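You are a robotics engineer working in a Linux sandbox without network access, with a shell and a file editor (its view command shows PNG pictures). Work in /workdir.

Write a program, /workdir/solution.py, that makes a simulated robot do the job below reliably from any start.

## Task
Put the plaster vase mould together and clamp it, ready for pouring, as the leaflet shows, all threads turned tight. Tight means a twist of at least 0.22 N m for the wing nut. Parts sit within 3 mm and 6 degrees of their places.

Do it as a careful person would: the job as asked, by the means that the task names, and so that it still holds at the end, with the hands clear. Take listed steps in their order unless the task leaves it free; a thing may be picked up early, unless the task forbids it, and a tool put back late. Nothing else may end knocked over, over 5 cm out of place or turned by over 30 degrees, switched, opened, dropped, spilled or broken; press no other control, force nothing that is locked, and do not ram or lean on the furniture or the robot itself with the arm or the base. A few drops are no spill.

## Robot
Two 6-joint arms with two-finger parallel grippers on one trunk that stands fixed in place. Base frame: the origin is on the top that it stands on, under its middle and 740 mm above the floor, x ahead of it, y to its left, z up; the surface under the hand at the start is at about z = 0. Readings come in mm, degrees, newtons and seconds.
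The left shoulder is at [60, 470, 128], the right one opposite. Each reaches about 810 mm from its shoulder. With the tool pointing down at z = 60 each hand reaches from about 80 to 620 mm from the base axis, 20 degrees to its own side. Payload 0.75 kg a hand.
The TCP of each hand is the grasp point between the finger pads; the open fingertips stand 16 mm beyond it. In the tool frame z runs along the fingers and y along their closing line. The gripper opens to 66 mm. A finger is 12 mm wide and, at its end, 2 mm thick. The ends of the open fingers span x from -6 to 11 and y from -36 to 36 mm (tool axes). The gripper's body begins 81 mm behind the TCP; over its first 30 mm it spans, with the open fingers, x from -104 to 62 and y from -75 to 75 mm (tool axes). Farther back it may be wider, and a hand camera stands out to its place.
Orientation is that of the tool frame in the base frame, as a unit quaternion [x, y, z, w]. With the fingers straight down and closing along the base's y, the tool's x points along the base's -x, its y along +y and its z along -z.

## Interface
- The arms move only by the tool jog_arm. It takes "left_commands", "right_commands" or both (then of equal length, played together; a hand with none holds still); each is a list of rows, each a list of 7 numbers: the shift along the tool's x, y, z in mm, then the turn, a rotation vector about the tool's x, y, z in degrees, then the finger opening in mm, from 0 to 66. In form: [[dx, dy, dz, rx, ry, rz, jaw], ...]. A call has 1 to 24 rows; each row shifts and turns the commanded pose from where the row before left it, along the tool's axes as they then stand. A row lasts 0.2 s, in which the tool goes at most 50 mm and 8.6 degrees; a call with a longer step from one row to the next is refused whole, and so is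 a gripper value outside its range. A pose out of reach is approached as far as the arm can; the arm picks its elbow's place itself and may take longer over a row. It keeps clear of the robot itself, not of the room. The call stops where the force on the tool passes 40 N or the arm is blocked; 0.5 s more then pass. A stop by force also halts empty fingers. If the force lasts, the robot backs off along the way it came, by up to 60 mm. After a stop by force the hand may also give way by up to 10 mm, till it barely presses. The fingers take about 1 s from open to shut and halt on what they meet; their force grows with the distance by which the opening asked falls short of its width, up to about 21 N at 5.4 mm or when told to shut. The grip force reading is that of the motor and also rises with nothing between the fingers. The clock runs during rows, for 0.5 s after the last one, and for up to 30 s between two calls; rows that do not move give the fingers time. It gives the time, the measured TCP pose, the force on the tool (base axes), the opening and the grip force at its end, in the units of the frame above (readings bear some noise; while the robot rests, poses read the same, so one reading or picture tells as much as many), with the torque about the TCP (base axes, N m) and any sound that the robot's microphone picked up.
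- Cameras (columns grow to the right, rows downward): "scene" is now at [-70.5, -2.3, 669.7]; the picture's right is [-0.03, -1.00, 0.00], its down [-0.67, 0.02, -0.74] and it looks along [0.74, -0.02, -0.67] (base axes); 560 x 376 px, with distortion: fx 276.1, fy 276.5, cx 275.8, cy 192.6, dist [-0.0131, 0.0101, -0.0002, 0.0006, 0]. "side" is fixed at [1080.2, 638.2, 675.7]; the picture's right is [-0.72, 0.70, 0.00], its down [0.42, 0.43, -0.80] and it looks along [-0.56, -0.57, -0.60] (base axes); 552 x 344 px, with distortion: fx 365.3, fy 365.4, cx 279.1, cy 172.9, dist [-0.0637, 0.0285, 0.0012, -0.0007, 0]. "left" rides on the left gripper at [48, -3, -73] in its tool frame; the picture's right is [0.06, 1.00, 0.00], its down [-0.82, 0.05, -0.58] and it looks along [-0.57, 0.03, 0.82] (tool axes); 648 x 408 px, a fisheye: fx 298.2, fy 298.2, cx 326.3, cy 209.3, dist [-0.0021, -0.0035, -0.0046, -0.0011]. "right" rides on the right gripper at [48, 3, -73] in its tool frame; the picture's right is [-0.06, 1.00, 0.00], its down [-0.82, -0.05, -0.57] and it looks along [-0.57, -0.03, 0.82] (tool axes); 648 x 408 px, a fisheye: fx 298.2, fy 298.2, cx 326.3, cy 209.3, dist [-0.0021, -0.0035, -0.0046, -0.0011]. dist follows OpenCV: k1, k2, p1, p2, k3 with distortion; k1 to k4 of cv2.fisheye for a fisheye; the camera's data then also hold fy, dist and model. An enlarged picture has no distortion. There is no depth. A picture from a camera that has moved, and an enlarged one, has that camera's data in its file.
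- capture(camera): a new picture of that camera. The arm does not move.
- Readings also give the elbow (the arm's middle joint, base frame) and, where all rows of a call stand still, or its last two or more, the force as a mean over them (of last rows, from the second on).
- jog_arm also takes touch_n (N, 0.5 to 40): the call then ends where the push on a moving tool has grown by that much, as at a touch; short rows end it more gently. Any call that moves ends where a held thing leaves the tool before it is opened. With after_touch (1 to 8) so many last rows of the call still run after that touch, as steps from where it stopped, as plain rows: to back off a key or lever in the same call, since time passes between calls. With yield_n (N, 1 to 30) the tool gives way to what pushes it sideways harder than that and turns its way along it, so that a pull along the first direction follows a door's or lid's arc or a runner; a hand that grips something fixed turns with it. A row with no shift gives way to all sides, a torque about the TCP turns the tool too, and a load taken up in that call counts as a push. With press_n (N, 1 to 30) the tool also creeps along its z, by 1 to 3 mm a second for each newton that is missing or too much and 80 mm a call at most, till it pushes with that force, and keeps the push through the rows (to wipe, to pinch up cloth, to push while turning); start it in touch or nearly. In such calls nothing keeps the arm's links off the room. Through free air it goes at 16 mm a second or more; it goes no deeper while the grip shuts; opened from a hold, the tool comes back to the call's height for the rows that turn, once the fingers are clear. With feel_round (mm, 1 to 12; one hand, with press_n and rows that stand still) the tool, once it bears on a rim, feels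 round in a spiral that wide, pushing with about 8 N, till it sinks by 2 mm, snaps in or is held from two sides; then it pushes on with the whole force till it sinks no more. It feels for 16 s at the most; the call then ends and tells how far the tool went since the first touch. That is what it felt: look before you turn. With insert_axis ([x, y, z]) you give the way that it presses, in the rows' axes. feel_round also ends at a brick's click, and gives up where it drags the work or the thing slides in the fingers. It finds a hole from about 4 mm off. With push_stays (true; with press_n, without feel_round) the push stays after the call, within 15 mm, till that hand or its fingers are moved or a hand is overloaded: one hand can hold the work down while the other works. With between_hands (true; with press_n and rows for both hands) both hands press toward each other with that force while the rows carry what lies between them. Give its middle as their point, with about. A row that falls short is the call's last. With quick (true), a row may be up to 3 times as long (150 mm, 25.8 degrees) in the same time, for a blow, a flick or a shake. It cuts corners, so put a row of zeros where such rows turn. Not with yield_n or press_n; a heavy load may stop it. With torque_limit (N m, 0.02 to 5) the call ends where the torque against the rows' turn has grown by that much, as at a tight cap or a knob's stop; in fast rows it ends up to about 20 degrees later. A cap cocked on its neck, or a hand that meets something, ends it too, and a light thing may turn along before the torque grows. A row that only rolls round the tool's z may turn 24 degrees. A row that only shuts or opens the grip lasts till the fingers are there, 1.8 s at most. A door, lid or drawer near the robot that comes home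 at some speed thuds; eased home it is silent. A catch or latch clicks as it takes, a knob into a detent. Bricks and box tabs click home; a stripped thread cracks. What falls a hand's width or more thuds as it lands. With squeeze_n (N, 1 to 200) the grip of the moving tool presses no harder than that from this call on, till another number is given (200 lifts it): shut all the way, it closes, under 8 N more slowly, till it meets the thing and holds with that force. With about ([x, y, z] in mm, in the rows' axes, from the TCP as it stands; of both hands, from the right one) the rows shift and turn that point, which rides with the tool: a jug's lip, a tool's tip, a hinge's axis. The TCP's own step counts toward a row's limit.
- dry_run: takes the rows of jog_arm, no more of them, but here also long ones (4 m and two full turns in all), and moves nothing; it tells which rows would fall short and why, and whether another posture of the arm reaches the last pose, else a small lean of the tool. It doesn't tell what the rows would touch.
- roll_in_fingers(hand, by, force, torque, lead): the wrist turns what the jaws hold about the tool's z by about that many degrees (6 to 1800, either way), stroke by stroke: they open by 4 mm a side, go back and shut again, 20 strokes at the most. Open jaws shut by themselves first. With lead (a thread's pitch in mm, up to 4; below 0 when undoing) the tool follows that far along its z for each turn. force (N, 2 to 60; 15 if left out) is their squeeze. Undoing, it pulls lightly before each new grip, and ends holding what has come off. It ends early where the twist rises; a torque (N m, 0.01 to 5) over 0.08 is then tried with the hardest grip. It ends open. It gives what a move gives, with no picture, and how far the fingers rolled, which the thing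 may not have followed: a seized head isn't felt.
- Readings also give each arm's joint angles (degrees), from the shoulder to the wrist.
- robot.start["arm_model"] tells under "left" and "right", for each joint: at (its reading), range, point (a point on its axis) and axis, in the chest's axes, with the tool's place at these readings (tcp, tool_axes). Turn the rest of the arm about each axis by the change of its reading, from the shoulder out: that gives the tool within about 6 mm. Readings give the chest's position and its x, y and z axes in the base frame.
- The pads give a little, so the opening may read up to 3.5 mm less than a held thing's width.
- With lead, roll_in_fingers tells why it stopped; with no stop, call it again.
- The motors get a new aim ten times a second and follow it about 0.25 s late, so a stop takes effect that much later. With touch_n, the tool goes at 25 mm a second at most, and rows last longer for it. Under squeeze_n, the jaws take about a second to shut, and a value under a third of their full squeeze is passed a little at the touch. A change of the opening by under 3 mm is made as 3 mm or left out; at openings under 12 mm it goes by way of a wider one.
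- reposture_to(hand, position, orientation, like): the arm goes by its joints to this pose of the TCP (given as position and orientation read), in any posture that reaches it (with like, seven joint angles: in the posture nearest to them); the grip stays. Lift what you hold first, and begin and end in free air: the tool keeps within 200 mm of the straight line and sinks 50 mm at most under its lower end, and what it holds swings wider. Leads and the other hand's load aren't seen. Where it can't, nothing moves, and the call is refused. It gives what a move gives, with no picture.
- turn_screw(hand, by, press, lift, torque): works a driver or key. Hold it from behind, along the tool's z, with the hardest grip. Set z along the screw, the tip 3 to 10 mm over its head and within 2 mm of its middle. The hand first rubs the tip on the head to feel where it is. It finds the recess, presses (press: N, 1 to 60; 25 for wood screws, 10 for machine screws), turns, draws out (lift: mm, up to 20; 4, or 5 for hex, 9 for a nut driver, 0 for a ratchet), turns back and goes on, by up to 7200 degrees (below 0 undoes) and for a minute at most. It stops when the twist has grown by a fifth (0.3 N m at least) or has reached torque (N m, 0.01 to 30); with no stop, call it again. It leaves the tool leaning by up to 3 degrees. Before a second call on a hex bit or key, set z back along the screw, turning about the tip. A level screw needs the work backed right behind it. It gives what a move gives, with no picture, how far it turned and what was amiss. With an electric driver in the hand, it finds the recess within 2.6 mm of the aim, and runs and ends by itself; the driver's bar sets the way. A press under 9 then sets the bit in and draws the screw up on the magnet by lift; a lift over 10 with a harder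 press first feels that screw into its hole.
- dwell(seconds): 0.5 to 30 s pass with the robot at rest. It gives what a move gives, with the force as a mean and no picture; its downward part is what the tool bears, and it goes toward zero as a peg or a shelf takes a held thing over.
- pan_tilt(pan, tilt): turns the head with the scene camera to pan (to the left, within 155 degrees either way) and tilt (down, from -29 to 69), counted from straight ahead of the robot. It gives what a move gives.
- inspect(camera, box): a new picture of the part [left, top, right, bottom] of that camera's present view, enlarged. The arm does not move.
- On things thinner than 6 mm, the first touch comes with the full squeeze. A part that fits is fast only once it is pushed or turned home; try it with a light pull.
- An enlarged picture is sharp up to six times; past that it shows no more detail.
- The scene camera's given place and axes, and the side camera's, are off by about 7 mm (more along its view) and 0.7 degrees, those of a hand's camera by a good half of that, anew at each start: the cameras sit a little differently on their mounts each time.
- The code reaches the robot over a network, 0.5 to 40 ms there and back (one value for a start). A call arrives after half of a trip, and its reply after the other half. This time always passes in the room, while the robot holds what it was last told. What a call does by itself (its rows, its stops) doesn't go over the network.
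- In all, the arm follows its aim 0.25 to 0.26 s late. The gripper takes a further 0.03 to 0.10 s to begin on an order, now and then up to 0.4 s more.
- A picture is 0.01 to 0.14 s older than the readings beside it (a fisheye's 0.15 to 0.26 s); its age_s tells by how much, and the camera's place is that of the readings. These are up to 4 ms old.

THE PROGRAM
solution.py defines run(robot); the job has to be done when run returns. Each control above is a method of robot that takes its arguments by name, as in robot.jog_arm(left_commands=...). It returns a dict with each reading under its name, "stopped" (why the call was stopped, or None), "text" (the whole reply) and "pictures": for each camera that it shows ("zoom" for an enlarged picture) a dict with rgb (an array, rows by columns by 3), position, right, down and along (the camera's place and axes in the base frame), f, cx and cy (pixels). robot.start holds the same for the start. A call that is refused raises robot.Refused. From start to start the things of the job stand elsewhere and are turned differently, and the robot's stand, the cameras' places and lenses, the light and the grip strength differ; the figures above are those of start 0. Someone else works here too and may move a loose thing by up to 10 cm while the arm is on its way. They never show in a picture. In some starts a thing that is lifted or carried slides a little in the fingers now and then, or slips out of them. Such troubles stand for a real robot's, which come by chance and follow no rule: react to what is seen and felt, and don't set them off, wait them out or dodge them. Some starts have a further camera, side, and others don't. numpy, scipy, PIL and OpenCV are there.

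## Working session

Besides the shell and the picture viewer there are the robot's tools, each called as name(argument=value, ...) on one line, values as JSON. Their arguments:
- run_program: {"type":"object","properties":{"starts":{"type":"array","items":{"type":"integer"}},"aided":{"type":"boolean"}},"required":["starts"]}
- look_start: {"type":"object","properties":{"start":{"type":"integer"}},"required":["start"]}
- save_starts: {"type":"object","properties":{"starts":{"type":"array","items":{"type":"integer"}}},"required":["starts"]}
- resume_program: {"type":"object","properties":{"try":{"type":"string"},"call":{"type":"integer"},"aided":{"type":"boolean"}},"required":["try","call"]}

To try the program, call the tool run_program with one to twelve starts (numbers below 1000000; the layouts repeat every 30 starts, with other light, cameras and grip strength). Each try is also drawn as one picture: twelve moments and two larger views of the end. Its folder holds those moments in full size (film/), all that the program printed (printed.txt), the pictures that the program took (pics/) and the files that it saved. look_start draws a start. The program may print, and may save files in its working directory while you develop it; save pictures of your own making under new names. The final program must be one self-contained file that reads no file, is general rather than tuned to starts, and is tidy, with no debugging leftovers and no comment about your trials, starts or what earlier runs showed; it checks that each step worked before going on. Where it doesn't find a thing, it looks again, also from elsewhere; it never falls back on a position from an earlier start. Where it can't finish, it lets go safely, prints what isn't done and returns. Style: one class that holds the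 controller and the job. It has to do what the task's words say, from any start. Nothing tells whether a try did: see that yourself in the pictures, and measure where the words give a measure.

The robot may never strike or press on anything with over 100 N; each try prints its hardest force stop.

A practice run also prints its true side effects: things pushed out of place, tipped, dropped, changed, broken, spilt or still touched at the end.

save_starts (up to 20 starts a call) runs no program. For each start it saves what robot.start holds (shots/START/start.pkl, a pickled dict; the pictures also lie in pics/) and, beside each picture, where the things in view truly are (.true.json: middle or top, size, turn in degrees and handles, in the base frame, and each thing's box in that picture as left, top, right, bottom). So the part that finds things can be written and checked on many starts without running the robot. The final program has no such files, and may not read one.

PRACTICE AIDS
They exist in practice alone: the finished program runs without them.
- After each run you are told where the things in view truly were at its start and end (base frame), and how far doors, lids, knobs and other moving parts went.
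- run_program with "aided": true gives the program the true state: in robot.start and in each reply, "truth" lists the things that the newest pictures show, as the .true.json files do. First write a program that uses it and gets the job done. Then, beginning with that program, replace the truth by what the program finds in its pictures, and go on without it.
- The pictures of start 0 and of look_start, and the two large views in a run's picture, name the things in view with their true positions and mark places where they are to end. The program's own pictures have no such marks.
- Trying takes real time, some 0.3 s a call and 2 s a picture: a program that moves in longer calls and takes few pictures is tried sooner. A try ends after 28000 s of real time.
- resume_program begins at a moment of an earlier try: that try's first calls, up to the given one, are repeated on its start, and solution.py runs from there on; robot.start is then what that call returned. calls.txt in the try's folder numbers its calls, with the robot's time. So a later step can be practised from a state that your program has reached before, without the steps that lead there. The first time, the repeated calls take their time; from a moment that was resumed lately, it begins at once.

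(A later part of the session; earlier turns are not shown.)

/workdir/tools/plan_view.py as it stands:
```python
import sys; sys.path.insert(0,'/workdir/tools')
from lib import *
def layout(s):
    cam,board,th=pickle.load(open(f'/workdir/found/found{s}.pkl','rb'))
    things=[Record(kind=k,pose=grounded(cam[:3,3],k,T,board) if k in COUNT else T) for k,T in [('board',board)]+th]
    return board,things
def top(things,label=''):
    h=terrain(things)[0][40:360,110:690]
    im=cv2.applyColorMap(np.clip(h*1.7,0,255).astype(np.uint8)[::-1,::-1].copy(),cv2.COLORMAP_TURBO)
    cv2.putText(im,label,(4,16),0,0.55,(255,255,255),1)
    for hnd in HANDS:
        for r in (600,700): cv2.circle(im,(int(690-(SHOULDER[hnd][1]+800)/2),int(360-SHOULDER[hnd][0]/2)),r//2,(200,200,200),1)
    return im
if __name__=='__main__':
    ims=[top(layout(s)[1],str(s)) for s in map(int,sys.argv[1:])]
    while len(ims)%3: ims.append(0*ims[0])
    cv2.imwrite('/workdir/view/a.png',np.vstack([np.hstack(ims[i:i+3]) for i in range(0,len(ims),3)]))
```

```bash
cd /workdir; cat src/60_job.py
```

```text
# ---------------------------------------------------------------- the job

class Trouble(Exception):
    """A step has not gone as it should."""


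class MouldJob:
    """Drives the two arms and puts the mould together."""

    DEAD_BAND = rad([0.26, 0.62, 0.38, 0.08, 0.09, 0.18])
    NOTICEABLE = rad([0.035, 0.035, 0.045, 0.1, 0.08, 0.2])
    BETWEEN_WINGS, CLEAR_OF_WINGS = 26.0, 54.0  # finger openings at a wing nut
    STROKE_END, STROKE_LEAD = rad(125), 0.625  # the wrist's roll at the end of a stroke, and the nut's way in half a turn
    TIGHT = 0.55  # N m as read, of which up to 0.17 is the wrist's own friction
    PATIENCE = 10
    ORDER = ["side"] * 4 + ["hoop", "collar", "yoke", "nut", "nut", "funnel"]

    def __init__(self, robot):
        self.robot = robot
        self.arms = [Record(hand=hand, zeros=np.zeros(6), stand=np.eye(4), errors=None, load=None, grip=None, jaw=60.0,
                            way=np.zeros(6), drift=np.zeros(6), band=self.DEAD_BAND, mount=None, anchor=None,
                            mishaps={kind: 0 * GRIPS[kind].cost for kind in GRIPS})
                     for hand in HANDS]
        self.lenses = {name: Record(f=picture["f"], centre=np.array([picture["cx"], picture["cy"]]), size=np.array(picture["rgb"].shape[1::-1]))
                       for name, picture in robot.start["pictures"].items()}
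        self.fixtures, self.loose, self.seated = [], [], []
        self.board = self.base = self.scene = self.attempt = None
        self.pulls, self.random = 0, np.random.default_rng(0)
        self.note(robot.start)

    # ------------------------------------------------------------ moving

    def note(self, reply):
        for arm in self.arms:
            if arm.hand + "_position" in reply:
                arm.q, arm.opening = read_joints(reply, arm.hand), reply[arm.hand + "_opening"]
                arm.angles, arm.moment = reply[arm.hand + "_joint angles"], reply[arm.hand + "_moment"]
        return reply

    def call(self, control, **arguments):
        return self.note(getattr(self.robot, control)(**arguments))

    def tool(self, arm):
        return true_links(arm, arm.q)[2]

    def take_charge(self, arm):
        """Commands the pose that holds an arm where it is, so that the robot's own command is known."""
        arm.aim, arm.wanted, arm.way, arm.drift = tool_at(arm.hand, arm.q), arm.q.copy(), np.zeros(6), np.zeros(6)
        aim = tool_at(arm.hand, arm.q - sag(arm.hand, arm.q))
        with suppress(self.robot.Refused):
            reply = self.call("reposture_to", hand=arm.hand, position=aim[:3, 3].tolist(), like=list(arm.angles),
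                              orientation=Rotation.from_matrix(aim[:3, :3]).as_quat().tolist())
            arm.aim = tool_at(arm.hand, arm.q) if reply["stopped"] else aim

    def rows_to(self, arm, q, stride=48):
        """Rows that bring the soft joints to rest at q: each is led by its friction and held up against its sag."""
        moving = np.abs(q - arm.wanted) > self.NOTICEABLE
        arm.way[moving], arm.wanted[moving] = np.sign(q - arm.wanted)[moving], q[moving]
        aim = tool_at(arm.hand, arm.wanted - sag(arm.hand, arm.wanted) + arm.drift + arm.way * arm.band)
        poses = [between(arm.aim, aim, part) for part in np.linspace(0, 1, steps_between(arm.aim, aim, stride, 8.4) + 1)]
        steps, arm.aim = [inv(a) @ b for a, b in zip(poses, poses[1:])], aim
        return [[*step[:3, 3].tolist(), *np.degrees(rotvec(step[:3, :3])).tolist(), arm.jaw] for step in steps]

    def jog(self, arm, rows, **options):
        """Plays rows; gives the reason if they were stopped."""
        for k in range(0, len(rows), 24):
            stopped = self.call("jog_arm", **{arm.hand + "_commands": rows[k:k + 24]}, **options)["stopped"]
            if stopped:
                self.take_charge(arm)
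                return stopped
        return None

    def follow(self, arm, path, free=True):
        """Goes through postures. In free air, what is missing at the end corrects the lead of the joints that moved."""
        start = arm.wanted.copy()
        stopped = self.jog(arm, [row for q in [*path, path[-1]] for row in self.rows_to(arm, q)])
        if stopped:
            raise Trouble(f"the {arm.hand} arm was stopped: {stopped}")
        if norm((tool_at(arm.hand, arm.q) - tool_at(arm.hand, arm.wanted))[:3, 3]) > (50 if free else 90):
            self.take_charge(arm)
            raise Trouble(f"the {arm.hand} arm hasn't got to where it was sent")
        if free:
            short, moved = np.clip(arm.wanted - arm.q, -0.02, 0.02), arm.wanted != start
            arm.wanted, arm.drift = arm.wanted - short, arm.drift + 0.4 * short * moved
            arm.band = np.clip(arm.band + 0.25 * short * moved * arm.way, 0.5 * self.DEAD_BAND, 1.5 * self.DEAD_BAND)

    def glide(self, arm, *goals, stride=8, free=True):
        """Takes the tool along straight lines."""
        path, here = [arm.wanted], true_links(arm, arm.wanted)[2]
        for goal in goals:
            path, here = [*path, *line(arm, here, goal, path[-1], stride)], goal
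        self.follow(arm, path[1:], free)

    def settle(self, arm, goal, within=1.0, point=PADS):
        """Comes to a pose in stages, each of which corrects the one before; gives how far a point of the tool is off in the end."""
        first = true_links(arm, arm.wanted)[2]
        for k, part in enumerate((0.5, 0.8, 1, 1, 1, 1, 1, 1)):
            self.glide(arm, between(first, goal, part), stride=6)
            miss = norm((apply(self.tool(arm), point) - apply(goal, point)) * (1, 1, 0.5))
            if part == 1 and miss < within * max(1, k / 4):
                break
        return miss

    def sway(self, arm, goal, depth, radius):
        """Leans on a pose and circles round it, so that a part finds its way."""
        circles = [(radius * np.sin(part * np.pi) * np.array([np.cos(angle), np.sin(angle), 0]) - UP * depth * min(0.4 + part, 1))
                   for part, angle in zip(np.linspace(0, 1, 17), np.arange(17) * np.pi / 3)]
        self.glide(arm, *[shifted(goal, shift) for shift in circles], stride=3, free=False)

    def press(self, arm, goal, radius):
        """Lowers the tool to a pose, never aiming far below where it has got to; tells whether it is nearly there."""
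        height = lambda: self.tool(arm)[2, 3] - goal[2, 3]
        while (before := height()) > 3:
            stage = max(before - 8, -2)
            self.glide(arm, raised(goal, stage), stride=3, free=False)
            if height() > max(stage + 3, 3):
                self.sway(arm, raised(goal, stage + 4), 4, radius)
                if height() > max(before - 2, 3):
                    return False
        return True

    def travel(self, arm, goal):
        """Takes the tool over everything to a pose."""
        self.follow(arm, route(arm, within_reach(arm, goal), self.ground(arm.load), 0 if arm.errors is not None else 30))

    def set_jaw(self, arm, opening, **options):
        arm.jaw = float(opening)
        self.jog(arm, [[0, 0, 0, 0, 0, 0, arm.jaw]] * 2, **options)

    def roll(self, arm, angle, step, **options):
        """Turns the wrist alone, by at most step degrees a row; tells whether a torque ended that."""
        count, end = int(abs(angle) / rad(step)) + 1, arm.wanted[5] + angle
        arm.aim, arm.wanted[5] = arm.aim @ yawed(angle), end
        rows = [[0, 0, 0, 0, 0, float(np.degrees(angle)) / count, arm.jaw]] * count + [[0, 0, 0, 0, 0, 0, arm.jaw]] * 2
        stopped = self.jog(arm, rows, **options)
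        if stopped and "left the tool" in stopped:  # the fingers have merely come off the wings
            return self.roll(arm, end - arm.wanted[5], step, **options)
        if stopped and "torque" not in stopped:
            raise Trouble(f"the {arm.hand} arm was stopped: {stopped}")
        return bool(stopped)

    def relax(self, arm):
        """Stops pushing: holds the arm where it is."""
        arm.wanted, arm.way = arm.q.copy(), np.zeros(6)
        self.jog(arm, self.rows_to(arm, arm.q, 3) + self.rows_to(arm, arm.q))

    def park(self, arm):
        """Takes an arm out of the head camera's view."""
        goal = pointing(arm.hand, np.array([300, np.sign(SHOULDER[arm.hand][1]) * 640, 230]))
        if norm(tool_at(arm.hand, arm.q)[:3, 3] - goal[:3, 3]) > 60:
            if self.board is None:
                self.follow(arm, np.linspace(arm.q, joints_for(arm.hand, goal), 20)[1:])
            else:
                self.travel(arm, goal)

    def make_way(self, arm):
        """Parks the other arm."""
        self.park(next(other for other in self.arms if other is not arm))

    # ------------------------------------------------------------ looking

    def things(self, *without):
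        every = [*self.fixtures, *([self.base] if self.base else []), *self.seated, *self.loose]
        return [thing for thing in every if not any(thing is other for other in without)]

    def ground(self, *without):
        return terrain(self.things(*without))

    def bodies(self, *without):
        """What may hide a thing."""
        return [(MESH[thing.kind], thing.pose) for thing in self.things(*without) if thing.kind != "board"]

    def mould(self):
        """The mesh of the base with the parts that sit firmly on it."""
        return mesh(*[placed(inv(self.base.pose) @ thing.pose, (MESH[thing.kind].points, MESH[thing.kind].faces))
                      for thing in (self.base, *[part for part in self.seated if part.tight])])

    def keep_up(self, seen):
        """Takes over the pose in which the base was seen, if it has moved."""
        if norm(offset(seen, self.base.pose) * (1, 1, 0, 0, 0, 100)) > 2.5:
            change = yawed(yaw_of(seen), (*seen[:2, 3], self.base.pose[2, 3])) @ inv(self.base.pose)
            for thing in (self.base, *self.seated):
                thing.pose = change @ thing.pose

    def overview(self):
        """The table as the head's camera sees it, put together from enlarged pictures."""
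        for arm in self.arms:
            self.park(arm)
        if self.scene is None:
            self.call("pan_tilt", pan=0, tilt=52)
            whole = view_of(self.call("capture", camera="scene")["pictures"]["scene"])
            corners = project(whole, np.array([(x, y, z) for x in (170, 680) for y in (-570, 560) for z in (0, 90)]))
            low, high, tile = np.maximum(corners.min(0), 0), np.minimum(corners.max(0), whole.size), np.array([140, 94])
            xs, ys = map(np.linspace, low, high - tile, np.ceil((high - low - 6) / (tile - 6)).astype(int))
            self.scene = Record(pose=whole.pose, boxes=[[int(x), int(y), int(x + tile[0]), int(y + tile[1])] for x in xs for y in ys])
        view = view_of(stitched([self.call("inspect", camera="scene", box=box)["pictures"]["zoom"] for box in self.scene.boxes]))
        view.pose = self.scene.pose
        view.grey = np.median(view.rgb[patch(view, (330, -280, 11), (580, 280, 12)) > 0], axis=0)
        return view

    def find_fixtures(self, view):
        """Finds the board, which also levels the camera, and the leaflet."""
        guesses = [yawed(0, (455, y, 0)) for y in range(-150, 151, 50)]
        board = wide_fit(view, "board", guesses, (20, 20, 12, 0.02, 0.02, 0.03)).pose
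        lever = np.eye(6)
        lever[:3, 3:] = np.cross(np.eye(3), board[:3, 3] - view.pose[:3, 3]).T
        doubt, H = np.diag(np.square([7, 7, 7, 0.012, 0.012, 0.012])), lever[2:5]
        tilt = offset(yawed(yaw_of(board), (*board[:2, 3], 0)), board)[2:5]
        camera = nudged(view.pose, doubt @ H.T @ np.linalg.solve(H @ doubt @ H.T + np.diag(np.square([0.3, 5e-4, 5e-4])), tilt))
        board = camera @ inv(view.pose) @ board
        view.pose = self.scene.pose = camera
        self.board = yawed(yaw_of(board), (*board[:2, 3], 0))
        guesses = [yawed(rad(a), (x, y, 0)) for a in (-3, 0, 3) for x in range(140, 201, 10) for y in range(-180, 181, 60)]
        leaflet = wide_fit(view, "leaflet", guesses, (10, 20, 0.5, 0.002, 0.002, 0.03)).pose
        self.fixtures = [Record(kind="board", pose=self.board), Record(kind="fittings", pose=self.board), Record(kind="leaflet", pose=leaflet)]

    def follow_board(self, view):
        """Keeps up with the board, which creeps when the base is drawn over it."""
        found = wide_fit(view, "board", [self.board], (10, 10, 0.5, 0.002, 0.002, 0.02)).pose
        change = yawed(yaw_of(found), (*found[:2, 3], 0)) @ inv(self.board)
        self.board = change @ self.board
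        for thing in [*self.fixtures[:2], *self.loose]:
            thing.pose = change @ thing.pose

    def missing(self, kind):
        return COUNT[kind] - sum(thing.kind == kind for thing in self.things())

    def forget(self, thing):
        self.loose, self.seated = ([other for other in things if other is not thing] for things in (self.loose, self.seated))

    def find_missing(self, view):
        """Adds the things that a view shows and that aren't known yet."""
        for kind in filter(self.missing, COUNT):
            others = self.bodies(*[self.fixtures[1]] * (kind in ("yoke", "funnel")))
            for T in search(view, kind, self.missing(kind), self.board, others):
                thing = Record(kind=kind, pose=grounded(view.pose[:3, 3], kind, T, self.board))
                if kind == "base":
                    self.base = thing
                else:
                    self.loose.append(thing)

    def follow_mould(self, view):
        """Keeps up with the mould, should it have been moved."""
        others = self.bodies(self.base, *self.seated)
        found = track(view, self.mould(), self.base.pose, (3, 3, 0.5, 0.003, 0.003, 0.03), others, 600)
        if found.score < SEEN:
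            guesses = [self.base.pose @ yawed(rad(a), (0, y, 0)) for a in range(-48, 49, 8) for y in (-60, 0, 60)]
            small = around(view, self.base.pose[:3, 3], 260, 0.8)
            found = max([found] + [track(view, self.mould(), T, (8, 8, 0.5, 0.003, 0.003, 0.1), others, 600)
                                   for T in slide(small, self.mould(), guesses, 100, others, 6)], key=lambda found: found.score)
        if found.score > NEAR_SEEN:
            self.keep_up(found.pose)
        elif not self.seated:
            self.base = None

    def survey(self):
        """Brings the places of all things up to date from the head's camera."""
        view = self.overview()
        if self.board is None:
            self.find_fixtures(view)
        elif self.base is None:
            self.follow_board(view)
        else:
            self.follow_mould(view)
        for thing in list(self.loose):
            found = locate(view, thing.kind, [thing.pose], 8, self.bodies(thing, self.fixtures[1]), 0.1, 1)
            if found.score < SEEN and found.share > 0.25:
                self.forget(thing)
            elif found.score > SEEN and norm(offset(found.pose, thing.pose)[:3]) > 8:
                thing.pose = grounded(view.pose[:3, 3], thing.kind, found.pose, self.board)
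        self.find_missing(view)

    def view_point(self, spot, distances, slant):
        """Takes the nearer hand's camera to look at a spot at about that slant; gives the arm, if it can."""
        arm = min(self.arms, key=lambda arm: norm(SHOULDER[arm.hand] - spot))
        postures = viewpoints(arm, spot, distances, self.ground(), self.random)
        if not len(postures):
            return None
        self.make_way(arm)
        arm.jaw = 66.0
        self.travel(arm, true_links(arm, min(postures, key=lambda q: abs(np.pi - lean_of(camera_at(arm, q)) - slant)))[2])
        self.call("dwell", seconds=0.5)
        return arm

    def look_around(self):
        """Looks with the hands' cameras for what the head's camera doesn't show."""
        spots = [apply(self.board, (x, y, BOARD_TOP)) for x in (110, -90) for y in (-330, -110, 110, 330)]
        hidden = (self.base.pose if self.base else self.board)[:3, 3] + (100, 0, 0)
        for spot in sorted(spots, key=lambda spot: norm(spot - hidden)):
            if any(map(self.missing, COUNT)) and (arm := self.view_point(spot, (280, 360), 0)):
                view = self.look(arm, spot + arc(170, 0, rad(np.arange(0, 360, 45))))
                view.grey = np.median(view.rgb[silhouette(view, MESH["board"], self.board) > silhouette(view, *view.blockers[0])], axis=0)
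                self.find_missing(view)

    def look_in_mould(self, kind):
        """Looks for a lost part in the mould, where it may sit in its seat or hang askew."""
        places = [inv(self.base.pose) @ T for T in seats_for(kind, self.base.pose, self.seated).poses]
        if not (arm := self.view_point(apply(self.base.pose, (0, 0, 80)), (220, 300), rad(35))):
            return
        view = self.look(arm, apply(self.base.pose, [(x, y, z) for x in (-100, 100) for y in (-70, 70) for z in (0, 160)]))
        base, high = self.find_mould(view), APPROACH[kind][1][2]
        leans = [np.eye(4)] + [pose(rot(radial(a), rad(12)), (0, 0, MESH[kind].radius / 8)) for a in range(0, 360, 45)]
        guesses = [base @ raised(place, z) @ lean for place in places for z in np.linspace(0, high, 4) for lean in leans]
        found = locate(view, kind, guesses, 8, self.bodies(), 0.1, 12)
        if found.score > SEEN and found.share > 0.25:
            thing = Record(kind=kind, pose=self.base.pose @ inv(base) @ found.pose)
            place = min(places, key=lambda place: misfit(kind, found.pose, base @ place))
            if kind == "nut" and norm((found.pose - base @ place)[:2, 3]) < 4:
                self.note_seated(thing, pose(rot("z", yaw_of(inv(base) @ found.pose)), place[:3, 3]))
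            elif misfit(kind, found.pose, base @ place) < 1:
                self.note_seated(thing, place)
            else:
                self.loose.append(thing)

    def note_seated(self, thing, place):
        self.forget(thing)
        thing.pose, thing.tight, thing.missed = self.base.pose @ place, thing.kind != "nut", False
        self.seated.append(thing)

    def look(self, arm, points):
        """A picture of some points from the hand's camera."""
        camera, lens = camera_at(arm, arm.q), self.lenses[arm.hand]
        seen = apply(inv(camera), points)
        pixels = lens.centre + lens.f * unit(seen[:, :2]) * np.arctan2(norm(seen[:, :2], axis=1), seen[:, 2])[:, None]
        most = np.minimum(lens.f * np.array([0.8, 0.64]), lens.size / 2 - 8)
        low, high = np.clip([pixels.min(0) - 12, pixels.max(0) + 12], lens.centre - most, lens.centre + most)
        half = np.clip((high - low) / 2, lens.f * np.arctan(65 / norm(seen, axis=1).mean()), most)
        middle = np.clip((low + high) / 2, lens.centre - most + half, lens.centre + most - half)
        low, high = middle - half, middle + half
        view = view_of(self.call("inspect", camera=arm.hand, box=np.r_[low, high].astype(int).tolist())["pictures"]["zoom"])
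        view.pose, view.blockers = camera, [(hand_mesh(arm.opening), self.tool(arm))]
        return view

    def look_at(self, arm, thing, margin):
        corners = np.array([(x, y, 0) for x in (-margin, margin) for y in (-margin, margin)])
        return self.look(arm, (apply(thing.pose, MESH[thing.kind].points)[:, None] + corners).reshape(-1, 3))

    def measure_mount(self, arm):
        """Finds where the hand's camera sits, from how it sees the fingers."""
        self.set_jaw(arm, 40)
        lens = self.lenses[arm.hand]
        box = np.r_[lens.centre - lens.f * np.array([0.59, 0.27]), lens.centre + lens.f * np.array([0.59, 0.48])]
        view = view_of(self.call("inspect", camera=arm.hand, box=box.astype(int).tolist())["pictures"]["zoom"])
        view.pose = inv(tool_at(arm.hand, arm.q)) @ view.pose
        fingers = fingers_mesh(arm.opening)
        guesses = slide(around(view, np.zeros(3), 45, 2), fingers, [raised(np.eye(4), z) for z in range(-12, 13, 4)], 20, keep=3)
        best = max((fit([view], fingers, T, (8, 8, 10, 0.002, 0.002, 0.006), spans=(30, 20, 12, 8, 5, 3), prior=np.eye(4))
                    for T in guesses), key=lambda found: found.score)
        arm.mount = arm.plain_mount = inv(best.pose) @ view.pose if best.score > SEEN else view.pose

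    def calibrate(self, arm):
        """Learns the errors of an arm's readings by looking at the base from the most telling postures."""
        self.make_way(arm)
        base, sightings, arm.jaw = self.base.pose, [], 66.0
        errors, doubt = solve_errors(arm, sightings, base)
        vars(arm).update(vars(with_errors(arm, errors)))
        options = list(viewpoints(arm, apply(base, (0, 0, 45)), (230, 360), self.ground(), self.random))

        def news(q):
            J = sight_error(arm, errors, q, inv(camera_at(arm, q)) @ base, base)[1]
            return np.linalg.slogdet(SIGHT_NOISE + J @ doubt @ J.T)[1] - 0.15 * np.abs(q - arm.q).sum()

        for _ in range(min(9, len(options))):
            self.travel(arm, true_links(arm, options.pop(np.argmax([news(q) for q in options])))[2])
            self.call("dwell", seconds=0.5)
            reach = (50, 30, 15)[min(len(sightings), 2)]
            view = self.look_at(arm, self.base, 0.6 * reach)
            guesses = [raised(base, z * reach) @ yawed(rad(a)) for z in (-0.4, 0, 0.4) for a in (-5, 0, 5)]
            found = locate(view, "base", guesses, reach, self.bodies(self.base), 0.1, 5)
            if found.score > SEEN:
                sightings.append((arm.q, inv(view.pose) @ found.pose, inv(found.certainty) + SIGHT_NOISE))
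                errors, doubt = solve_errors(arm, sightings, base)
                vars(arm).update(vars(with_errors(arm, errors)))
            if len(sightings) == 5:
                arm.errors, arm.anchor = errors, base
                return
        raise Trouble(f"the {arm.hand} hand's camera doesn't find the base")
```

```bash
cd /workdir; cat src/62_handle.py src/64_steps.py src/70_run.py
```

```text
    def find_near(self, arm, thing, reach):
        """Corrects a loose thing's pose from the hand's camera; gives the pose as that camera sees it."""
        view = self.look_at(arm, thing, reach)
        middle = pose(None, apply(thing.pose, MESH[thing.kind].middle))
        nut, turn = thing.kind == "nut", {"nut": 15, "side": 7}.get(thing.kind, 3)
        variants = [thing.pose @ yawed(rad(a)) for a in (-20, 0, 20)] if nut else [raised(thing.pose, z) for z in (-4, 0, 4)]
        guesses = [middle @ yawed(rad(a)) @ inv(middle) @ T for T in variants for a in (-turn, 0, turn)]
        found = locate(view, thing.kind, guesses, reach, self.bodies(thing, self.fixtures[1]), 0.2 if nut else 0.03)
        if found.score < NEAR_SEEN:
            if thing is not self.base:
                self.forget(thing)
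            raise Trouble(f"the {thing.kind} isn't where it was")
        thing.pose = grounded(view.pose[:3, 3], thing.kind, found.pose, self.board)
        return found.pose

    def find_held(self, arm, view):
        """Finds how the thing in a hand lies between the fingers; it may have slid or turned there."""
        thing, tool, body = arm.load, self.tool(arm), MESH[arm.load.kind]
        if not self.grips_something(arm, arm.grip):
            raise Trouble(f"the {thing.kind} has slipped out of the fingers")
        pads, others, expected = tool @ pose(None, PADS), self.bodies(thing), tool @ inv(arm.grip.tool)
        changes = [np.eye(4), raised(np.eye(4), 3), raised(np.eye(4), 6)]
        turn = min(9 / norm(apply(inv(pads) @ expected, body.points), axis=1).max(), rad(9))
        changes += [pose(rot(axis, sign * k * turn)) for k in range(1, 6) for sign in (1, -1)
                    for axis in ("yxz" if thing.kind == "nut" else "yx" if k < 3 else "y")]
        best = Record(pose=expected, score=SEEN if edge_points(view, body, expected, others).share < 0.25 else 0.0)
        for k, change in enumerate(changes):
            found = track(view, body, pads @ change @ inv(pads) @ expected, (3, 3, 3, 0.1, 0.1, 0.1), others)
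            found.score *= (found.share > (0.25 if thing.kind == "hoop" else 0.18)) * (1 - k / 200)
            best = max(best, found, key=lambda found: found.score)
            if best.score > (0.68 if thing.kind == "nut" else 0.58):
                break
        if best.score < NEAR_SEEN:
            raise Trouble(f"the {thing.kind} isn't seen in the hand")
        thing.pose, arm.grip.tool = best.pose, inv(best.pose) @ tool

    def held_points(self, arm):
        return apply(self.tool(arm) @ inv(arm.grip.tool), MESH[arm.load.kind].points)

    def find_mould(self, view):
        """The base's pose as a hand's camera sees it."""
        spread, whole, known = (4, 4, 3, 0.02, 0.02, 0.03), self.mould(), self.base.pose
        others = self.bodies(self.base, *self.seated)
        starts = [known, track(view, MESH["base"], known, spread, self.bodies(self.base), 600).pose,
                  *slide(view, whole, [known @ yawed(rad(a)) for a in (-2, 0, 2)], 9, others, 2)]
        best = max((fit([view], whole, T, spread, others, (16, 11, 8, 5, 3), known, 600) for T in starts), key=lambda found: found.score)
        if best.score < NEAR_SEEN:
            raise Trouble("the mould isn't where it was")
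        self.keep_up(best.pose)
        return best.pose

    def look_over_mould(self, arm, thing):
        self.call("dwell", seconds=0.5)
        points = self.held_points(arm) if thing is arm.load else apply(thing.pose, MESH[thing.kind].points)
        return self.look(arm, np.vstack([points, apply(self.base.pose, MESH["base"].points)]))

    def check_over_mould(self, arm):
        """Measures the thing in the hand and the mould in one picture; gives the base's pose."""
        view = self.look_over_mould(arm, arm.load)
        self.find_held(arm, view)
        return self.find_mould(view)

    # ------------------------------------------------------------ handling

    def reach_for(self, thing, choose):
        """Brings a hand over a thing, as the move that choose gives asks; gives the move and the tool's pose for the grip."""
        move = None
        for _ in range(4):
            move = move or choose()
            if move is None:
                raise Trouble(f"no hand can take the {thing.kind} where it has to go")
            arm, before = move.arm, thing.pose
            self.make_way(arm)
            arm.jaw, self.attempt = 66.0, (arm, move.family, alike(GRIPS[move.family], move.grip))
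            self.travel(arm, backed(thing.pose @ move.approach, STAND_OFF))
            self.call("dwell", seconds=0.5)
            seen = self.find_near(arm, thing, 20)
            tools, ground = np.array([before, thing.pose]) @ move.approach, self.ground(thing)
            costs = strain(arm, tools) + room_costs(arm, tools, move.grip.opening, ground)
            if not costs[1] < costs[0] + 2.5:
                move = None
            elif norm(offset(tools[1], tools[0]) * (1, 1, 1, 50, 50, 50)) < 20:
                return move, seen @ move.approach
        raise Trouble(f"the {thing.kind} can't be taken")

    @staticmethod
    def grips_something(arm, grip):
        return arm.opening > min(grip.width / 4, 2.5)

    def grasp(self, arm, goal, grip):
        arm.jaw = float(grip.opening)
        self.settle(arm, backed(goal, 20), 2.5)
        self.settle(arm, goal, 1.5)
        self.set_jaw(arm, 0)
        if not self.grips_something(arm, grip) or arm.opening > grip.width + 9:
            self.let_go(arm, grip.opening)
            raise Trouble("the fingers have not closed on the thing")

    def pick(self, thing, goals):
        """Lifts a thing with the hand and the grip that suit its way to the goals."""
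        move, goal = self.reach_for(thing, lambda: next_move(self.arms, thing.kind, thing.pose, goals, self.ground(thing), self.board))
        arm = move.arm
        self.grasp(arm, goal, move.grip)
        arm.load, arm.grip, arm.origin = thing, move.grip, goal
        self.glide(arm, raised(goal, 25), stride=6, free=False)
        self.call("dwell", seconds=0.5)
        self.find_held(arm, self.look(arm, self.held_points(arm)))
        arm.grip.opening = min(max(arm.grip.opening, arm.opening + 10), 66)
        return arm

    def let_go(self, arm, opening, back=STAND_OFF):
        """Eases off, opens the fingers and draws back."""
        self.relax(arm)
        self.set_jaw(arm, opening)
        arm.load = None
        self.glide(arm, backed(self.tool(arm), back))

    def set_down(self, arm, target, rest):
        """Puts what a hand holds on the board in a pose from which it comes to rest in another."""
        thing = arm.load
        self.travel(arm, raised(target, 25) @ arm.grip.tool)
        self.call("dwell", seconds=0.5)
        self.find_held(arm, self.look(arm, self.held_points(arm)))
        self.settle(arm, raised(target, 7) @ arm.grip.tool, 1.5)
        self.glide(arm, raised(target, -3.5) @ arm.grip.tool, stride=3, free=False)
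        thing.pose = rest
        self.let_go(arm, arm.grip.opening)

    def start_thread(self, arm, on_rod):
        """Turns a nut that lies on its rod, pulls lightly and tells whether the thread holds it."""
        turned = [on_rod @ yawed(rad(-a)) for a in range(25, 301, 25)]
        self.glide(arm, *[raised(T, -4) @ arm.grip.tool for T in turned], free=False)
        self.glide(arm, raised(turned[-1], 7) @ arm.grip.tool, stride=3, free=False)
        try:
            base = self.check_over_mould(arm)
        except Trouble:  # in doubt it is left on the rod, where it is looked at again
            return True
        return apply(inv(base), arm.load.pose[:3, 3])[2] < SEAT["nut"][0] + 1.5

    def insert(self, arm, place):
        """Lowers the part in a hand into a place on the base and checks that it is there; a new try makes up for the last one's miss."""
        thing, lead = arm.load, np.zeros(3)
        hover, entry = (place @ pose(None, shift) for shift in APPROACH[thing.kind])
        middle = MESH[thing.kind].middle * (1, 1, 0)
        for radius in (1.5, 2, 3, 4):
            self.travel(arm, self.base.pose @ hover @ arm.grip.tool)
            base = shifted(self.check_over_mould(arm), lead)
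            tool, ground = raised(self.base.pose @ place @ arm.grip.tool, SMALL_DROP)[None], self.ground(thing)
            if not strain(arm, tool)[0] + seating_costs(arm, thing.kind, self.base.pose @ place, tool, arm.grip.width, ground)[0] < 12:
                raise Trouble(f"the {thing.kind} has turned in the fingers")
            self.settle(arm, base @ entry @ arm.grip.tool, 0.6 if thing.kind in ("nut", "funnel") else 0.9, apply(inv(arm.grip.tool), middle))
            goal = base @ place @ arm.grip.tool
            if self.press(arm, goal, radius):  # the yoke is led by the rods and needs no rubbing on the plaster
                self.sway(arm, goal, *{"nut": (4, radius), "yoke": (2, 0)}.get(thing.kind, (6, radius)))
            seat = self.check_over_mould(arm) @ place
            if misfit(thing.kind, thing.pose, seat) < 1.5 and (thing.kind != "nut" or self.start_thread(arm, seat)):
                return
            lead += 0.6 * np.clip(apply(seat, middle) - apply(thing.pose, middle), -3, 3) * (1, 1, 0)
            self.glide(arm, raised(self.tool(arm), hover[2, 3] - place[2, 3]), stride=4)
        raise Trouble(f"the {thing.kind} doesn't go into its seat")

    def seat(self, arm, target):
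        """Puts the part in a hand into the mould and checks that it stays there."""
        thing, place = arm.load, inv(self.base.pose) @ target
        if thing.kind == "nut":
            place = place @ yawed(true_joints(arm, target @ arm.grip.tool)[5] + rad(150))
        self.insert(arm, place)
        if thing.kind == "yoke":  # let go at once, as easing off would drag it along the rods
            self.set_jaw(arm, arm.grip.opening)
        if thing.kind == "nut":
            self.let_go(arm, self.CLEAR_OF_WINGS, 5)
        else:
            self.let_go(arm, arm.grip.opening)
            view = self.look_over_mould(arm, thing)
            base = self.find_mould(view)
            found = track(view, MESH[thing.kind], base @ place, (2, 2, 2, 0.04, 0.04, 0.04), self.bodies(thing))
            if found.score < NEAR_SEEN or misfit(thing.kind, found.pose, base @ place) > 1:
                self.forget(thing)
                raise Trouble(f"the {thing.kind} isn't seen to sit right")
        self.note_seated(thing, place)

    def stroke(self, arm, step):
        """Turns a nut by its wings, between loose fingers, as far as the wrist goes; tells whether it has met resistance."""
        self.set_jaw(arm, self.BETWEEN_WINGS)
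        self.roll(arm, rad(4), 3)
        resisted = arm.moment[2] > 0.3 or self.roll(arm, self.STROKE_END - arm.wanted[5], step, torque_limit=0.12)
        self.roll(arm, rad(-15), 8)
        return resisted

    def pull_tight(self, arm):
        """Grips a nut and twists it in small steps; tells whether the twist has become great enough."""
        self.set_jaw(arm, 0)
        end = arm.wanted[5] + rad(40)
        while arm.opening > 8 and arm.wanted[5] < end and arm.moment[2] <= self.TIGHT:
            self.roll(arm, rad(3.5), 3)
        return arm.moment[2] > self.TIGHT

    def find_on_rod(self, arm, nut):
        """Measures a nut's height and turn on its rod; gives its pose as the hand's camera sees it, and the way left to the yoke."""
        view = self.look_over_mould(arm, nut)
        base, place = self.find_mould(view), inv(self.base.pose) @ nut.pose
        guesses = [base @ raised(place, z) @ yawed(rad(a)) for a in range(0, 180, 10) for z in (0, -2.5)]
        found = locate(view, "nut", guesses, 3, self.bodies(nut), 0.02, 6)
        seen = inv(base) @ found.pose
        if found.score < NEAR_SEEN or norm(seen[:2, 3] - place[:2, 3]) > 2.5:
            if nut.missed:
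                self.forget(nut)
            nut.missed = True
            raise Trouble("the nut isn't seen on its rod")
        nut.missed = False
        nut.pose = self.base.pose @ yawed(yaw_of(seen), (*place[:2, 3], seen[2, 3]))
        return base @ inv(self.base.pose) @ nut.pose, seen[2, 3] - YOKE_SEAT - YOKE_HEIGHT

    def get_round(self, arm, spot):
        """Brings the fingers down on both sides of a nut; they creep up as they turn it."""
        goal = astride(arm, spot, arm.wanted[5])
        if norm(self.tool(arm)[:3, 3] - goal[:3, 3]) > 2.5 and self.settle(arm, goal, 1.2) > 4:
            raise Trouble("the fingers don't get round the nut")

    def tighten(self, nut):
        """Runs a started nut down its rod till it is tight."""
        spot, tight = nut.pose[:3, 3], False
        arm = min(self.arms, key=lambda arm: strain(arm, astride(arm, spot, 0)[None])[0] + norm(self.tool(arm)[:3, 3] - spot) / 100)
        if norm(self.tool(arm)[:3, 3] - spot) > 40:
            self.make_way(arm)
            arm.jaw = self.CLEAR_OF_WINGS
            self.travel(arm, raised(astride(arm, spot, 0), 25))
        for _ in range(8):
            seen, left = self.find_on_rod(arm, nut)
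            if tight and left < 3.3:
                nut.tight = True
                return self.glide(arm, backed(self.tool(arm), STAND_OFF))
            if tight:
                raise Trouble("the nut is stuck above the yoke")
            across = true_joints(arm, pose(seen[:3, :3] @ DOWNWARD, seen[:3, 3]))[5]
            for k in range(4):
                self.roll(arm, (rad(-75) if k else wrapped(across + rad(30), np.pi) - rad(30)) - arm.wanted[5], 22)
                self.get_round(arm, seen[:3, 3] - k * self.STROKE_LEAD * UP)
                if resisted := self.stroke(arm, 18 if left - k * self.STROKE_LEAD > 3 else 9):
                    self.get_round(arm, seen[:3, 3] - (k + 1) * self.STROKE_LEAD * UP)
                    tight = self.pull_tight(arm)
                self.set_jaw(arm, self.CLEAR_OF_WINGS)
                if resisted:
                    self.glide(arm, raised(self.tool(arm), 20))
                    break
        raise Trouble("the nut doesn't become tight")

    # ------------------------------------------------------------ the steps

    def carry(self, thing, goals):
        """Takes a thing to one of the goals, by way of the board if it needs another grip or the other hand."""
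        left = np.inf
        while left > 1:
            arm = self.pick(thing, goals)
            move = next_move(self.arms, thing.kind, thing.pose, goals, self.ground(thing), self.board, arm)
            if move is None:
                raise Trouble(f"the {thing.kind} lies badly in the hand")
            if move.count == 1 and goals.seats:
                self.seat(arm, move.target)
            else:
                self.set_down(arm, move.target, move.rest)
            if move.count >= left:
                raise Trouble(f"the {thing.kind} gets no nearer to its place")
            left = move.count

    def stand_up(self, side):
        """Raises a lying side by its stud till it stands."""
        def choose():
            poses, askew = rising(side.pose, self.board), (side.pose @ GRIPS["stud"].tool)[:, 2, 1]
            return grip_along(self.arms, "stud", poses, [self.ground(side)] * len(poses), 20 * askew ** 2)

        move, goal = self.reach_for(side, choose)
        self.grasp(move.arm, goal, move.grip)
        self.forget(side)
        poses = rising(side.pose, self.board)
        shift = (goal - poses[0] @ move.grip.tool)[:3, 3]
        self.glide(move.arm, *[shifted(T @ move.grip.tool, shift) for T in poses[1:]], stride=4, free=False)
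        self.let_go(move.arm, 40)

    def fit_part(self, kind):
        """Takes the handiest loose part of a kind into the mould."""
        goals, parts = seats_for(kind, self.base.pose, self.seated), [thing for thing in self.loose if thing.kind == kind]
        moves = [(move.cost, k) for k, thing in enumerate(parts)
                 if (move := next_move(self.arms, kind, thing.pose, goals, self.ground(thing), self.board))]
        lying = [thing for thing in parts if kind == "side" and lean_of(thing.pose) > rad(60)]
        if moves:
            self.carry(parts[min(moves)[1]], goals)
        elif lying:
            self.stand_up(lying[0])
        else:
            raise Trouble(f"no {kind} is within reach")

    def draw_base(self):
        """Makes one pull that brings the base nearer to the hands, or clears its way."""
        self.pulls += 1
        things = [thing for thing in self.things(self.base) if thing.kind != "board"]
        plan = plan_drag(self.arms, self.base.pose, self.board, things)
        if plan is None:
            raise Trouble("the base can't be brought within reach")
        for thing in [thing for thing, hit in zip(things, plan.hits) if hit and thing.kind in COUNT]:
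            trail = [Record(kind="base", pose=yawed(yaw, (x, y, BOARD_TOP))) for x, y, yaw in plan.trail]
            return self.carry(thing, free_places(thing.kind, self.board, terrain(self.things(thing) + trail)))
        rod, way, length = plan.pulls[0]
        way, askew = radial(np.degrees(way)), lean_of(self.base.pose) > rad(1)
        move, goal = self.reach_for(self.base, lambda: grip_for_pull(self.arms, self.base.pose, rod, way * length, self.ground()))
        self.grasp(move.arm, goal, move.grip)
        self.base, lead = None, 5
        for arm in self.arms if askew else []:
            arm.errors = None
        for _ in range(3):  # the soft arm stays behind its command
            self.glide(move.arm, shifted(goal, way * (length + lead)), stride=7, free=False)
            lead = min(lead + length - (self.tool(move.arm) - goal)[:3, 3] @ way, 40)
        self.let_go(move.arm, 50)
        self.glide(move.arm, raised(self.tool(move.arm), 30), stride=15)

    def ready(self):
        """Finds the base and calibrates the arms on it; they are ready once it is seen to have stood still meanwhile."""
        for arm in self.arms:
            if arm.mount is None:
                self.measure_mount(arm)
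        if self.base is None:
            self.look_around()
        if self.base is None:
            raise Trouble("the base isn't in sight")
        for arm in self.arms:
            if arm.anchor is not None and norm((arm.anchor - self.base.pose)[:2, 3]) > 4:
                arm.errors = None
            arm.anchor = None
            if arm.errors is None:
                self.calibrate(arm)
        return all(arm.anchor is None for arm in self.arms)

    def advance(self):
        """Does the next thing that is to be done; tells whether the mould is finished."""
        self.survey()
        if not self.ready():
            return False
        if len(self.seated) == len(self.ORDER):
            return True
        kind, count = self.ORDER[len(self.seated)], len(self.seated)
        if self.missing(kind):
            self.look_in_mould(kind)
        if self.missing(kind) or (not self.seated and any(map(self.missing, COUNT))):
            self.look_around()
        if not self.seated and rod_strain(self.arms, np.array([[*self.base.pose[:2, 3], yaw_of(self.base.pose)]]))[0] > 8 * max(self.pulls - 4, 1):
            self.draw_base()
            return False
        if sum(part.tight for part in self.seated) == len(self.seated) == count:
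            self.fit_part(kind)
        if self.seated and not self.seated[-1].tight:
            self.tighten(self.seated[-1])
        return False

    def free_hands(self):
        """Puts back what the hands hold where they took it, and draws them clear."""
        for arm in self.arms:
            thing = arm.load
            if thing and arm.opening > 1:
                self.travel(arm, raised(arm.origin, 25))
                self.glide(arm, arm.origin, stride=4, free=False)
                self.let_go(arm, arm.grip.opening)
            elif self.tool(arm)[2, 3] < 200:
                self.let_go(arm, min(max(arm.jaw, arm.opening + 10), 66))
            arm.load = None
            if thing:
                self.forget(thing)

    def work(self):
        """Goes on step by step; after a trouble it frees the hands, looks anew and tries another way."""
        for arm in self.arms:
            self.take_charge(arm)
        troubles, troubled, setbacks = Counter(), False, (Trouble, self.robot.Refused, ValueError)
        for _ in range(120):
            try:
                if troubled:
                    self.free_hands()
                troubled, self.attempt = False, None
                if self.advance():
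                    break
            except setbacks as trouble:
                print(f"Trouble: {trouble}.")
                troubles[len(self.seated)] += 1
                troubled = True
                if self.attempt:
                    arm, family, grips = self.attempt
                    arm.mishaps[family] += 2 * grips
                if troubles[len(self.seated)] >= self.PATIENCE:
                    break
        with suppress(*setbacks):
            self.free_hands()
            for arm in self.arms:
                self.park(arm)
        left = self.ORDER[sum(part.tight for part in self.seated):]
        print("Not done: " + ", ".join(left) + "." if left else "The mould is together and clamped.")


def run(robot):
    MouldJob(robot).work()
```

```bash
cd /workdir; cat tools/jobs.py tools/lib.py tools/mk.sh; ls runs/063_start159 | head -50; tail -50 runs/063_start159/log.txt | cut -c1-220
```

```text
import sys,re; sys.path.insert(0,'/workdir/tools')
from plan_view import *
def job(path):
    J=Record(**pickle.load(open(path,'rb'))); J.all=[*J.fixtures,*([J.base] if J.base else []),*J.seated,*J.loose]
    for a in J.arms: a.mishaps={k:0*GRIPS[k].cost for k in GRIPS}
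    return J
import glob, pickle, sys, json, os
sys.path.insert(0,'/workdir/tools')
from mont import mont
_src=''.join(open(f).read() for f in sorted(glob.glob('/workdir/src/*.py')))
open('/tmp/_lib_src.py','w').write(_src)
exec(compile(_src,'/tmp/_lib_src.py','exec'))
np.set_printoptions(precision=2, suppress=True, linewidth=200)
def draw(view, items, img=None, scale=1, others=()):
    im=cv2.resize(np.clip(view.rgb,0,255).astype(np.uint8)[...,::-1].copy(),None,fx=scale,fy=scale,interpolation=cv2.INTER_CUBIC) if img is None else img
    for k,(b,T) in enumerate(items):
        e=edge_points(view,b,T,others,500)
        for p,o in zip(project(view,apply(T,e.points)),e.outline):
            cv2.circle(im,tuple(int(round(((x+.5)*scale-.5)*16)) for x in p),12,(0,255,0) if o else (255,0,255),-1,cv2.LINE_AA,4)
    return im
def calib(make, P, names, obs, iters=8, spread=(30,30,30,.2,.2,.2), span=4, verbose=True):
    "joint fit of shape parameters and a pose per observation; obs: list of [view, T]"
    for it in range(iters):
        m=make(P); dm=[]
        for n in names:
            Q=dict(P); Q[n]+=0.05; dm.append((make(Q).points-m.points)/0.05)
        N=len(names); H=np.zeros((N+6*len(obs),)*2); g=np.zeros(len(H)); sc=[]
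        for k,o in enumerate(obs):
            v,T=o[:2]
            e=edge_points(v,m,T,(),900); px,nr=edge_frames(v,T,e); gap,w=nearest_steps(v,px,nr,span)
            J=pixel_motion(v,T,e.points,nr); ed=m.edges[e.edge]
            S=np.stack([np.sum(((d[ed[:,0]]*(1-e.part)+d[ed[:,1]]*e.part)@T[:3,:3].T)*J[:,:3],1) for d in dm],1)
            sc.append(np.mean(np.sqrt(w)*np.exp(-(gap/1.5)**2)))
            w=w/(1+(gap/(span/2.5))**2)**2
            A=np.c_[S,J]; ix=np.r_[np.arange(N),N+6*k+np.arange(6)]
            H[np.ix_(ix,ix)]+=A.T@(A*w[:,None]); g[ix]+=A.T@(w*gap)
        H+=np.diag(np.r_[np.ones(N)*3,np.tile(1/np.array(spread)**2,len(obs))])
        d=np.linalg.solve(H,g)
        for n,x in zip(names,d): P[n]+=x
        for k,o in enumerate(obs): o[1]=nudged(o[1],d[N+6*k:N+6*k+6])
    if verbose: print({n:round(float(P[n]),2) for n in names}, np.round(sc,2))
    return P
def rectify(view,T,u0,u1,v0,v1,s=6,grid=10):
    "picture of the plane z=0 of frame T"
    u,v=np.meshgrid(np.arange(u0,u1,1/s),np.arange(v1,v0,-1/s))
    im=np.clip(sample(view.rgb,project(view,apply(T,np.dstack([u,v,0*u])))),0,255).astype(np.uint8)[...,::-1].copy()
    for x in np.arange(np.ceil(u0/grid)*grid,u1,grid):
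        for y in np.arange(np.ceil(v0/grid)*grid,v1,grid):
            cv2.drawMarker(im,(int((x-u0)*s),int((v1-y)*s)),(0,0,255) if x==0 or y==0 else (255,0,0),0,5,1)
    return im
def load(s):
    return pickle.load(open(sorted(glob.glob(f'/workdir/runs/0[12][890]_start{s}/data.pkl'))[-1],'rb'))
def bgr(v): return np.clip(v.rgb,0,255).astype(np.uint8)[...,::-1].copy()
def true_things(truth):
    "kind -> list of (centre, yaw, tilt)"
    out={}
    for t in truth: out.setdefault(t['name'].split()[-1],[]).append((np.array(t['centre'],float),rad(t['yaw']),rad(t.get('tilt') or 0)))
    return out
def centred(m,R,c): 
    p=m.points@R.T; return pose(R,np.array(c)-(p.min(0)+p.max(0))/2)
cd /workdir; cat src/*.py dev/base.py > solution.py
if [ -n "$2" ]; then echo "BLOB='$(base64 -w0 $2)'" >> solution.py; fi
cat dev/$1.py >> solution.py; python3 -m py_compile solution.py
calls.txt
cp_1.pkl
cp_10.pkl
cp_11.pkl
cp_12.pkl
cp_13.pkl
cp_2.pkl
cp_3.pkl
cp_4.pkl
cp_5.pkl
cp_6.pkl
cp_7.pkl
cp_8.pkl
cp_9.pkl
film
film.png
log.txt
pics
printed.txt
solution.py
v001.jpg
v001.pkl
v002.jpg
v002.pkl
v003.jpg
v003.pkl
v004.jpg
v004.pkl
v005.jpg
v005.pkl
v006.jpg
v006.pkl
v007.jpg
v007.pkl
v008.jpg
v008.pkl
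v009.jpg
v009.pkl
v010.jpg
v010.pkl
v011.jpg
v011.pkl
v012.jpg
v012.pkl
v013.jpg
v013.pkl
v014.pkl
v015.jpg
v015.pkl
v016.pkl
Trouble: no hand can take the side where it has to go.
CHECKPOINT 6 call 281
   v39 mould score 0.76 share 0.72 moved [-0.1  0.2  0.1 -0.  -0.  -0.1]
[410] fit_part side
   plan side None 1.2s
[410] stand_up side
Trouble: no hand can take the side where it has to go.
CHECKPOINT 7 call 289
   v40 mould score 0.76 share 0.72 moved [-0.1  0.2  0.1 -0.  -0.  -0.1]
[410] fit_part side
   plan side None 1.2s
[410] stand_up side
Trouble: no hand can take the side where it has to go.
CHECKPOINT 8 call 297
   v41 mould score 0.76 share 0.72 moved [-0.1  0.2  0.1 -0.  -0.  -0.1]
[410] fit_part side
   plan side None 1.4s
[410] stand_up side
Trouble: no hand can take the side where it has to go.
CHECKPOINT 9 call 305
   v42 mould score 0.76 share 0.72 moved [-0.1  0.2  0.1 -0.  -0.  -0.1]
[410] fit_part side
   plan side None 1.2s
[410] stand_up side
Trouble: no hand can take the side where it has to go.
CHECKPOINT 10 call 313
   v43 mould score 0.76 share 0.72 moved [-0.1  0.2  0.1 -0.  -0.  -0.1]
[410] fit_part side
   plan side None 2.0s
[410] stand_up side
Trouble: no hand can take the side where it has to go.
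CHECKPOINT 11 call 321
   v44 mould score 0.76 share 0.72 moved [-0.1  0.2  0.1 -0.  -0.  -0.1]
[410] fit_part side
   plan side None 1.3s
[410] stand_up side
Trouble: no hand can take the side where it has to go.
CHECKPOINT 12 call 329
   v45 mould score 0.76 share 0.72 moved [-0.1  0.2  0.1 -0.  -0.  -0.1]
[410] fit_part side
   plan side None 1.2s
[410] stand_up side
Trouble: no hand can take the side where it has to go.
CHECKPOINT 13 call 337
   v46 mould score 0.76 share 0.72 moved [-0.1  0.2  0.1 -0.  -0.  -0.1]
[410] fit_part side
   plan side None 1.2s
[410] stand_up side
Trouble: no hand can take the side where it has to go.
Not done: side, hoop, collar, yoke, nut, nut, funnel.
```

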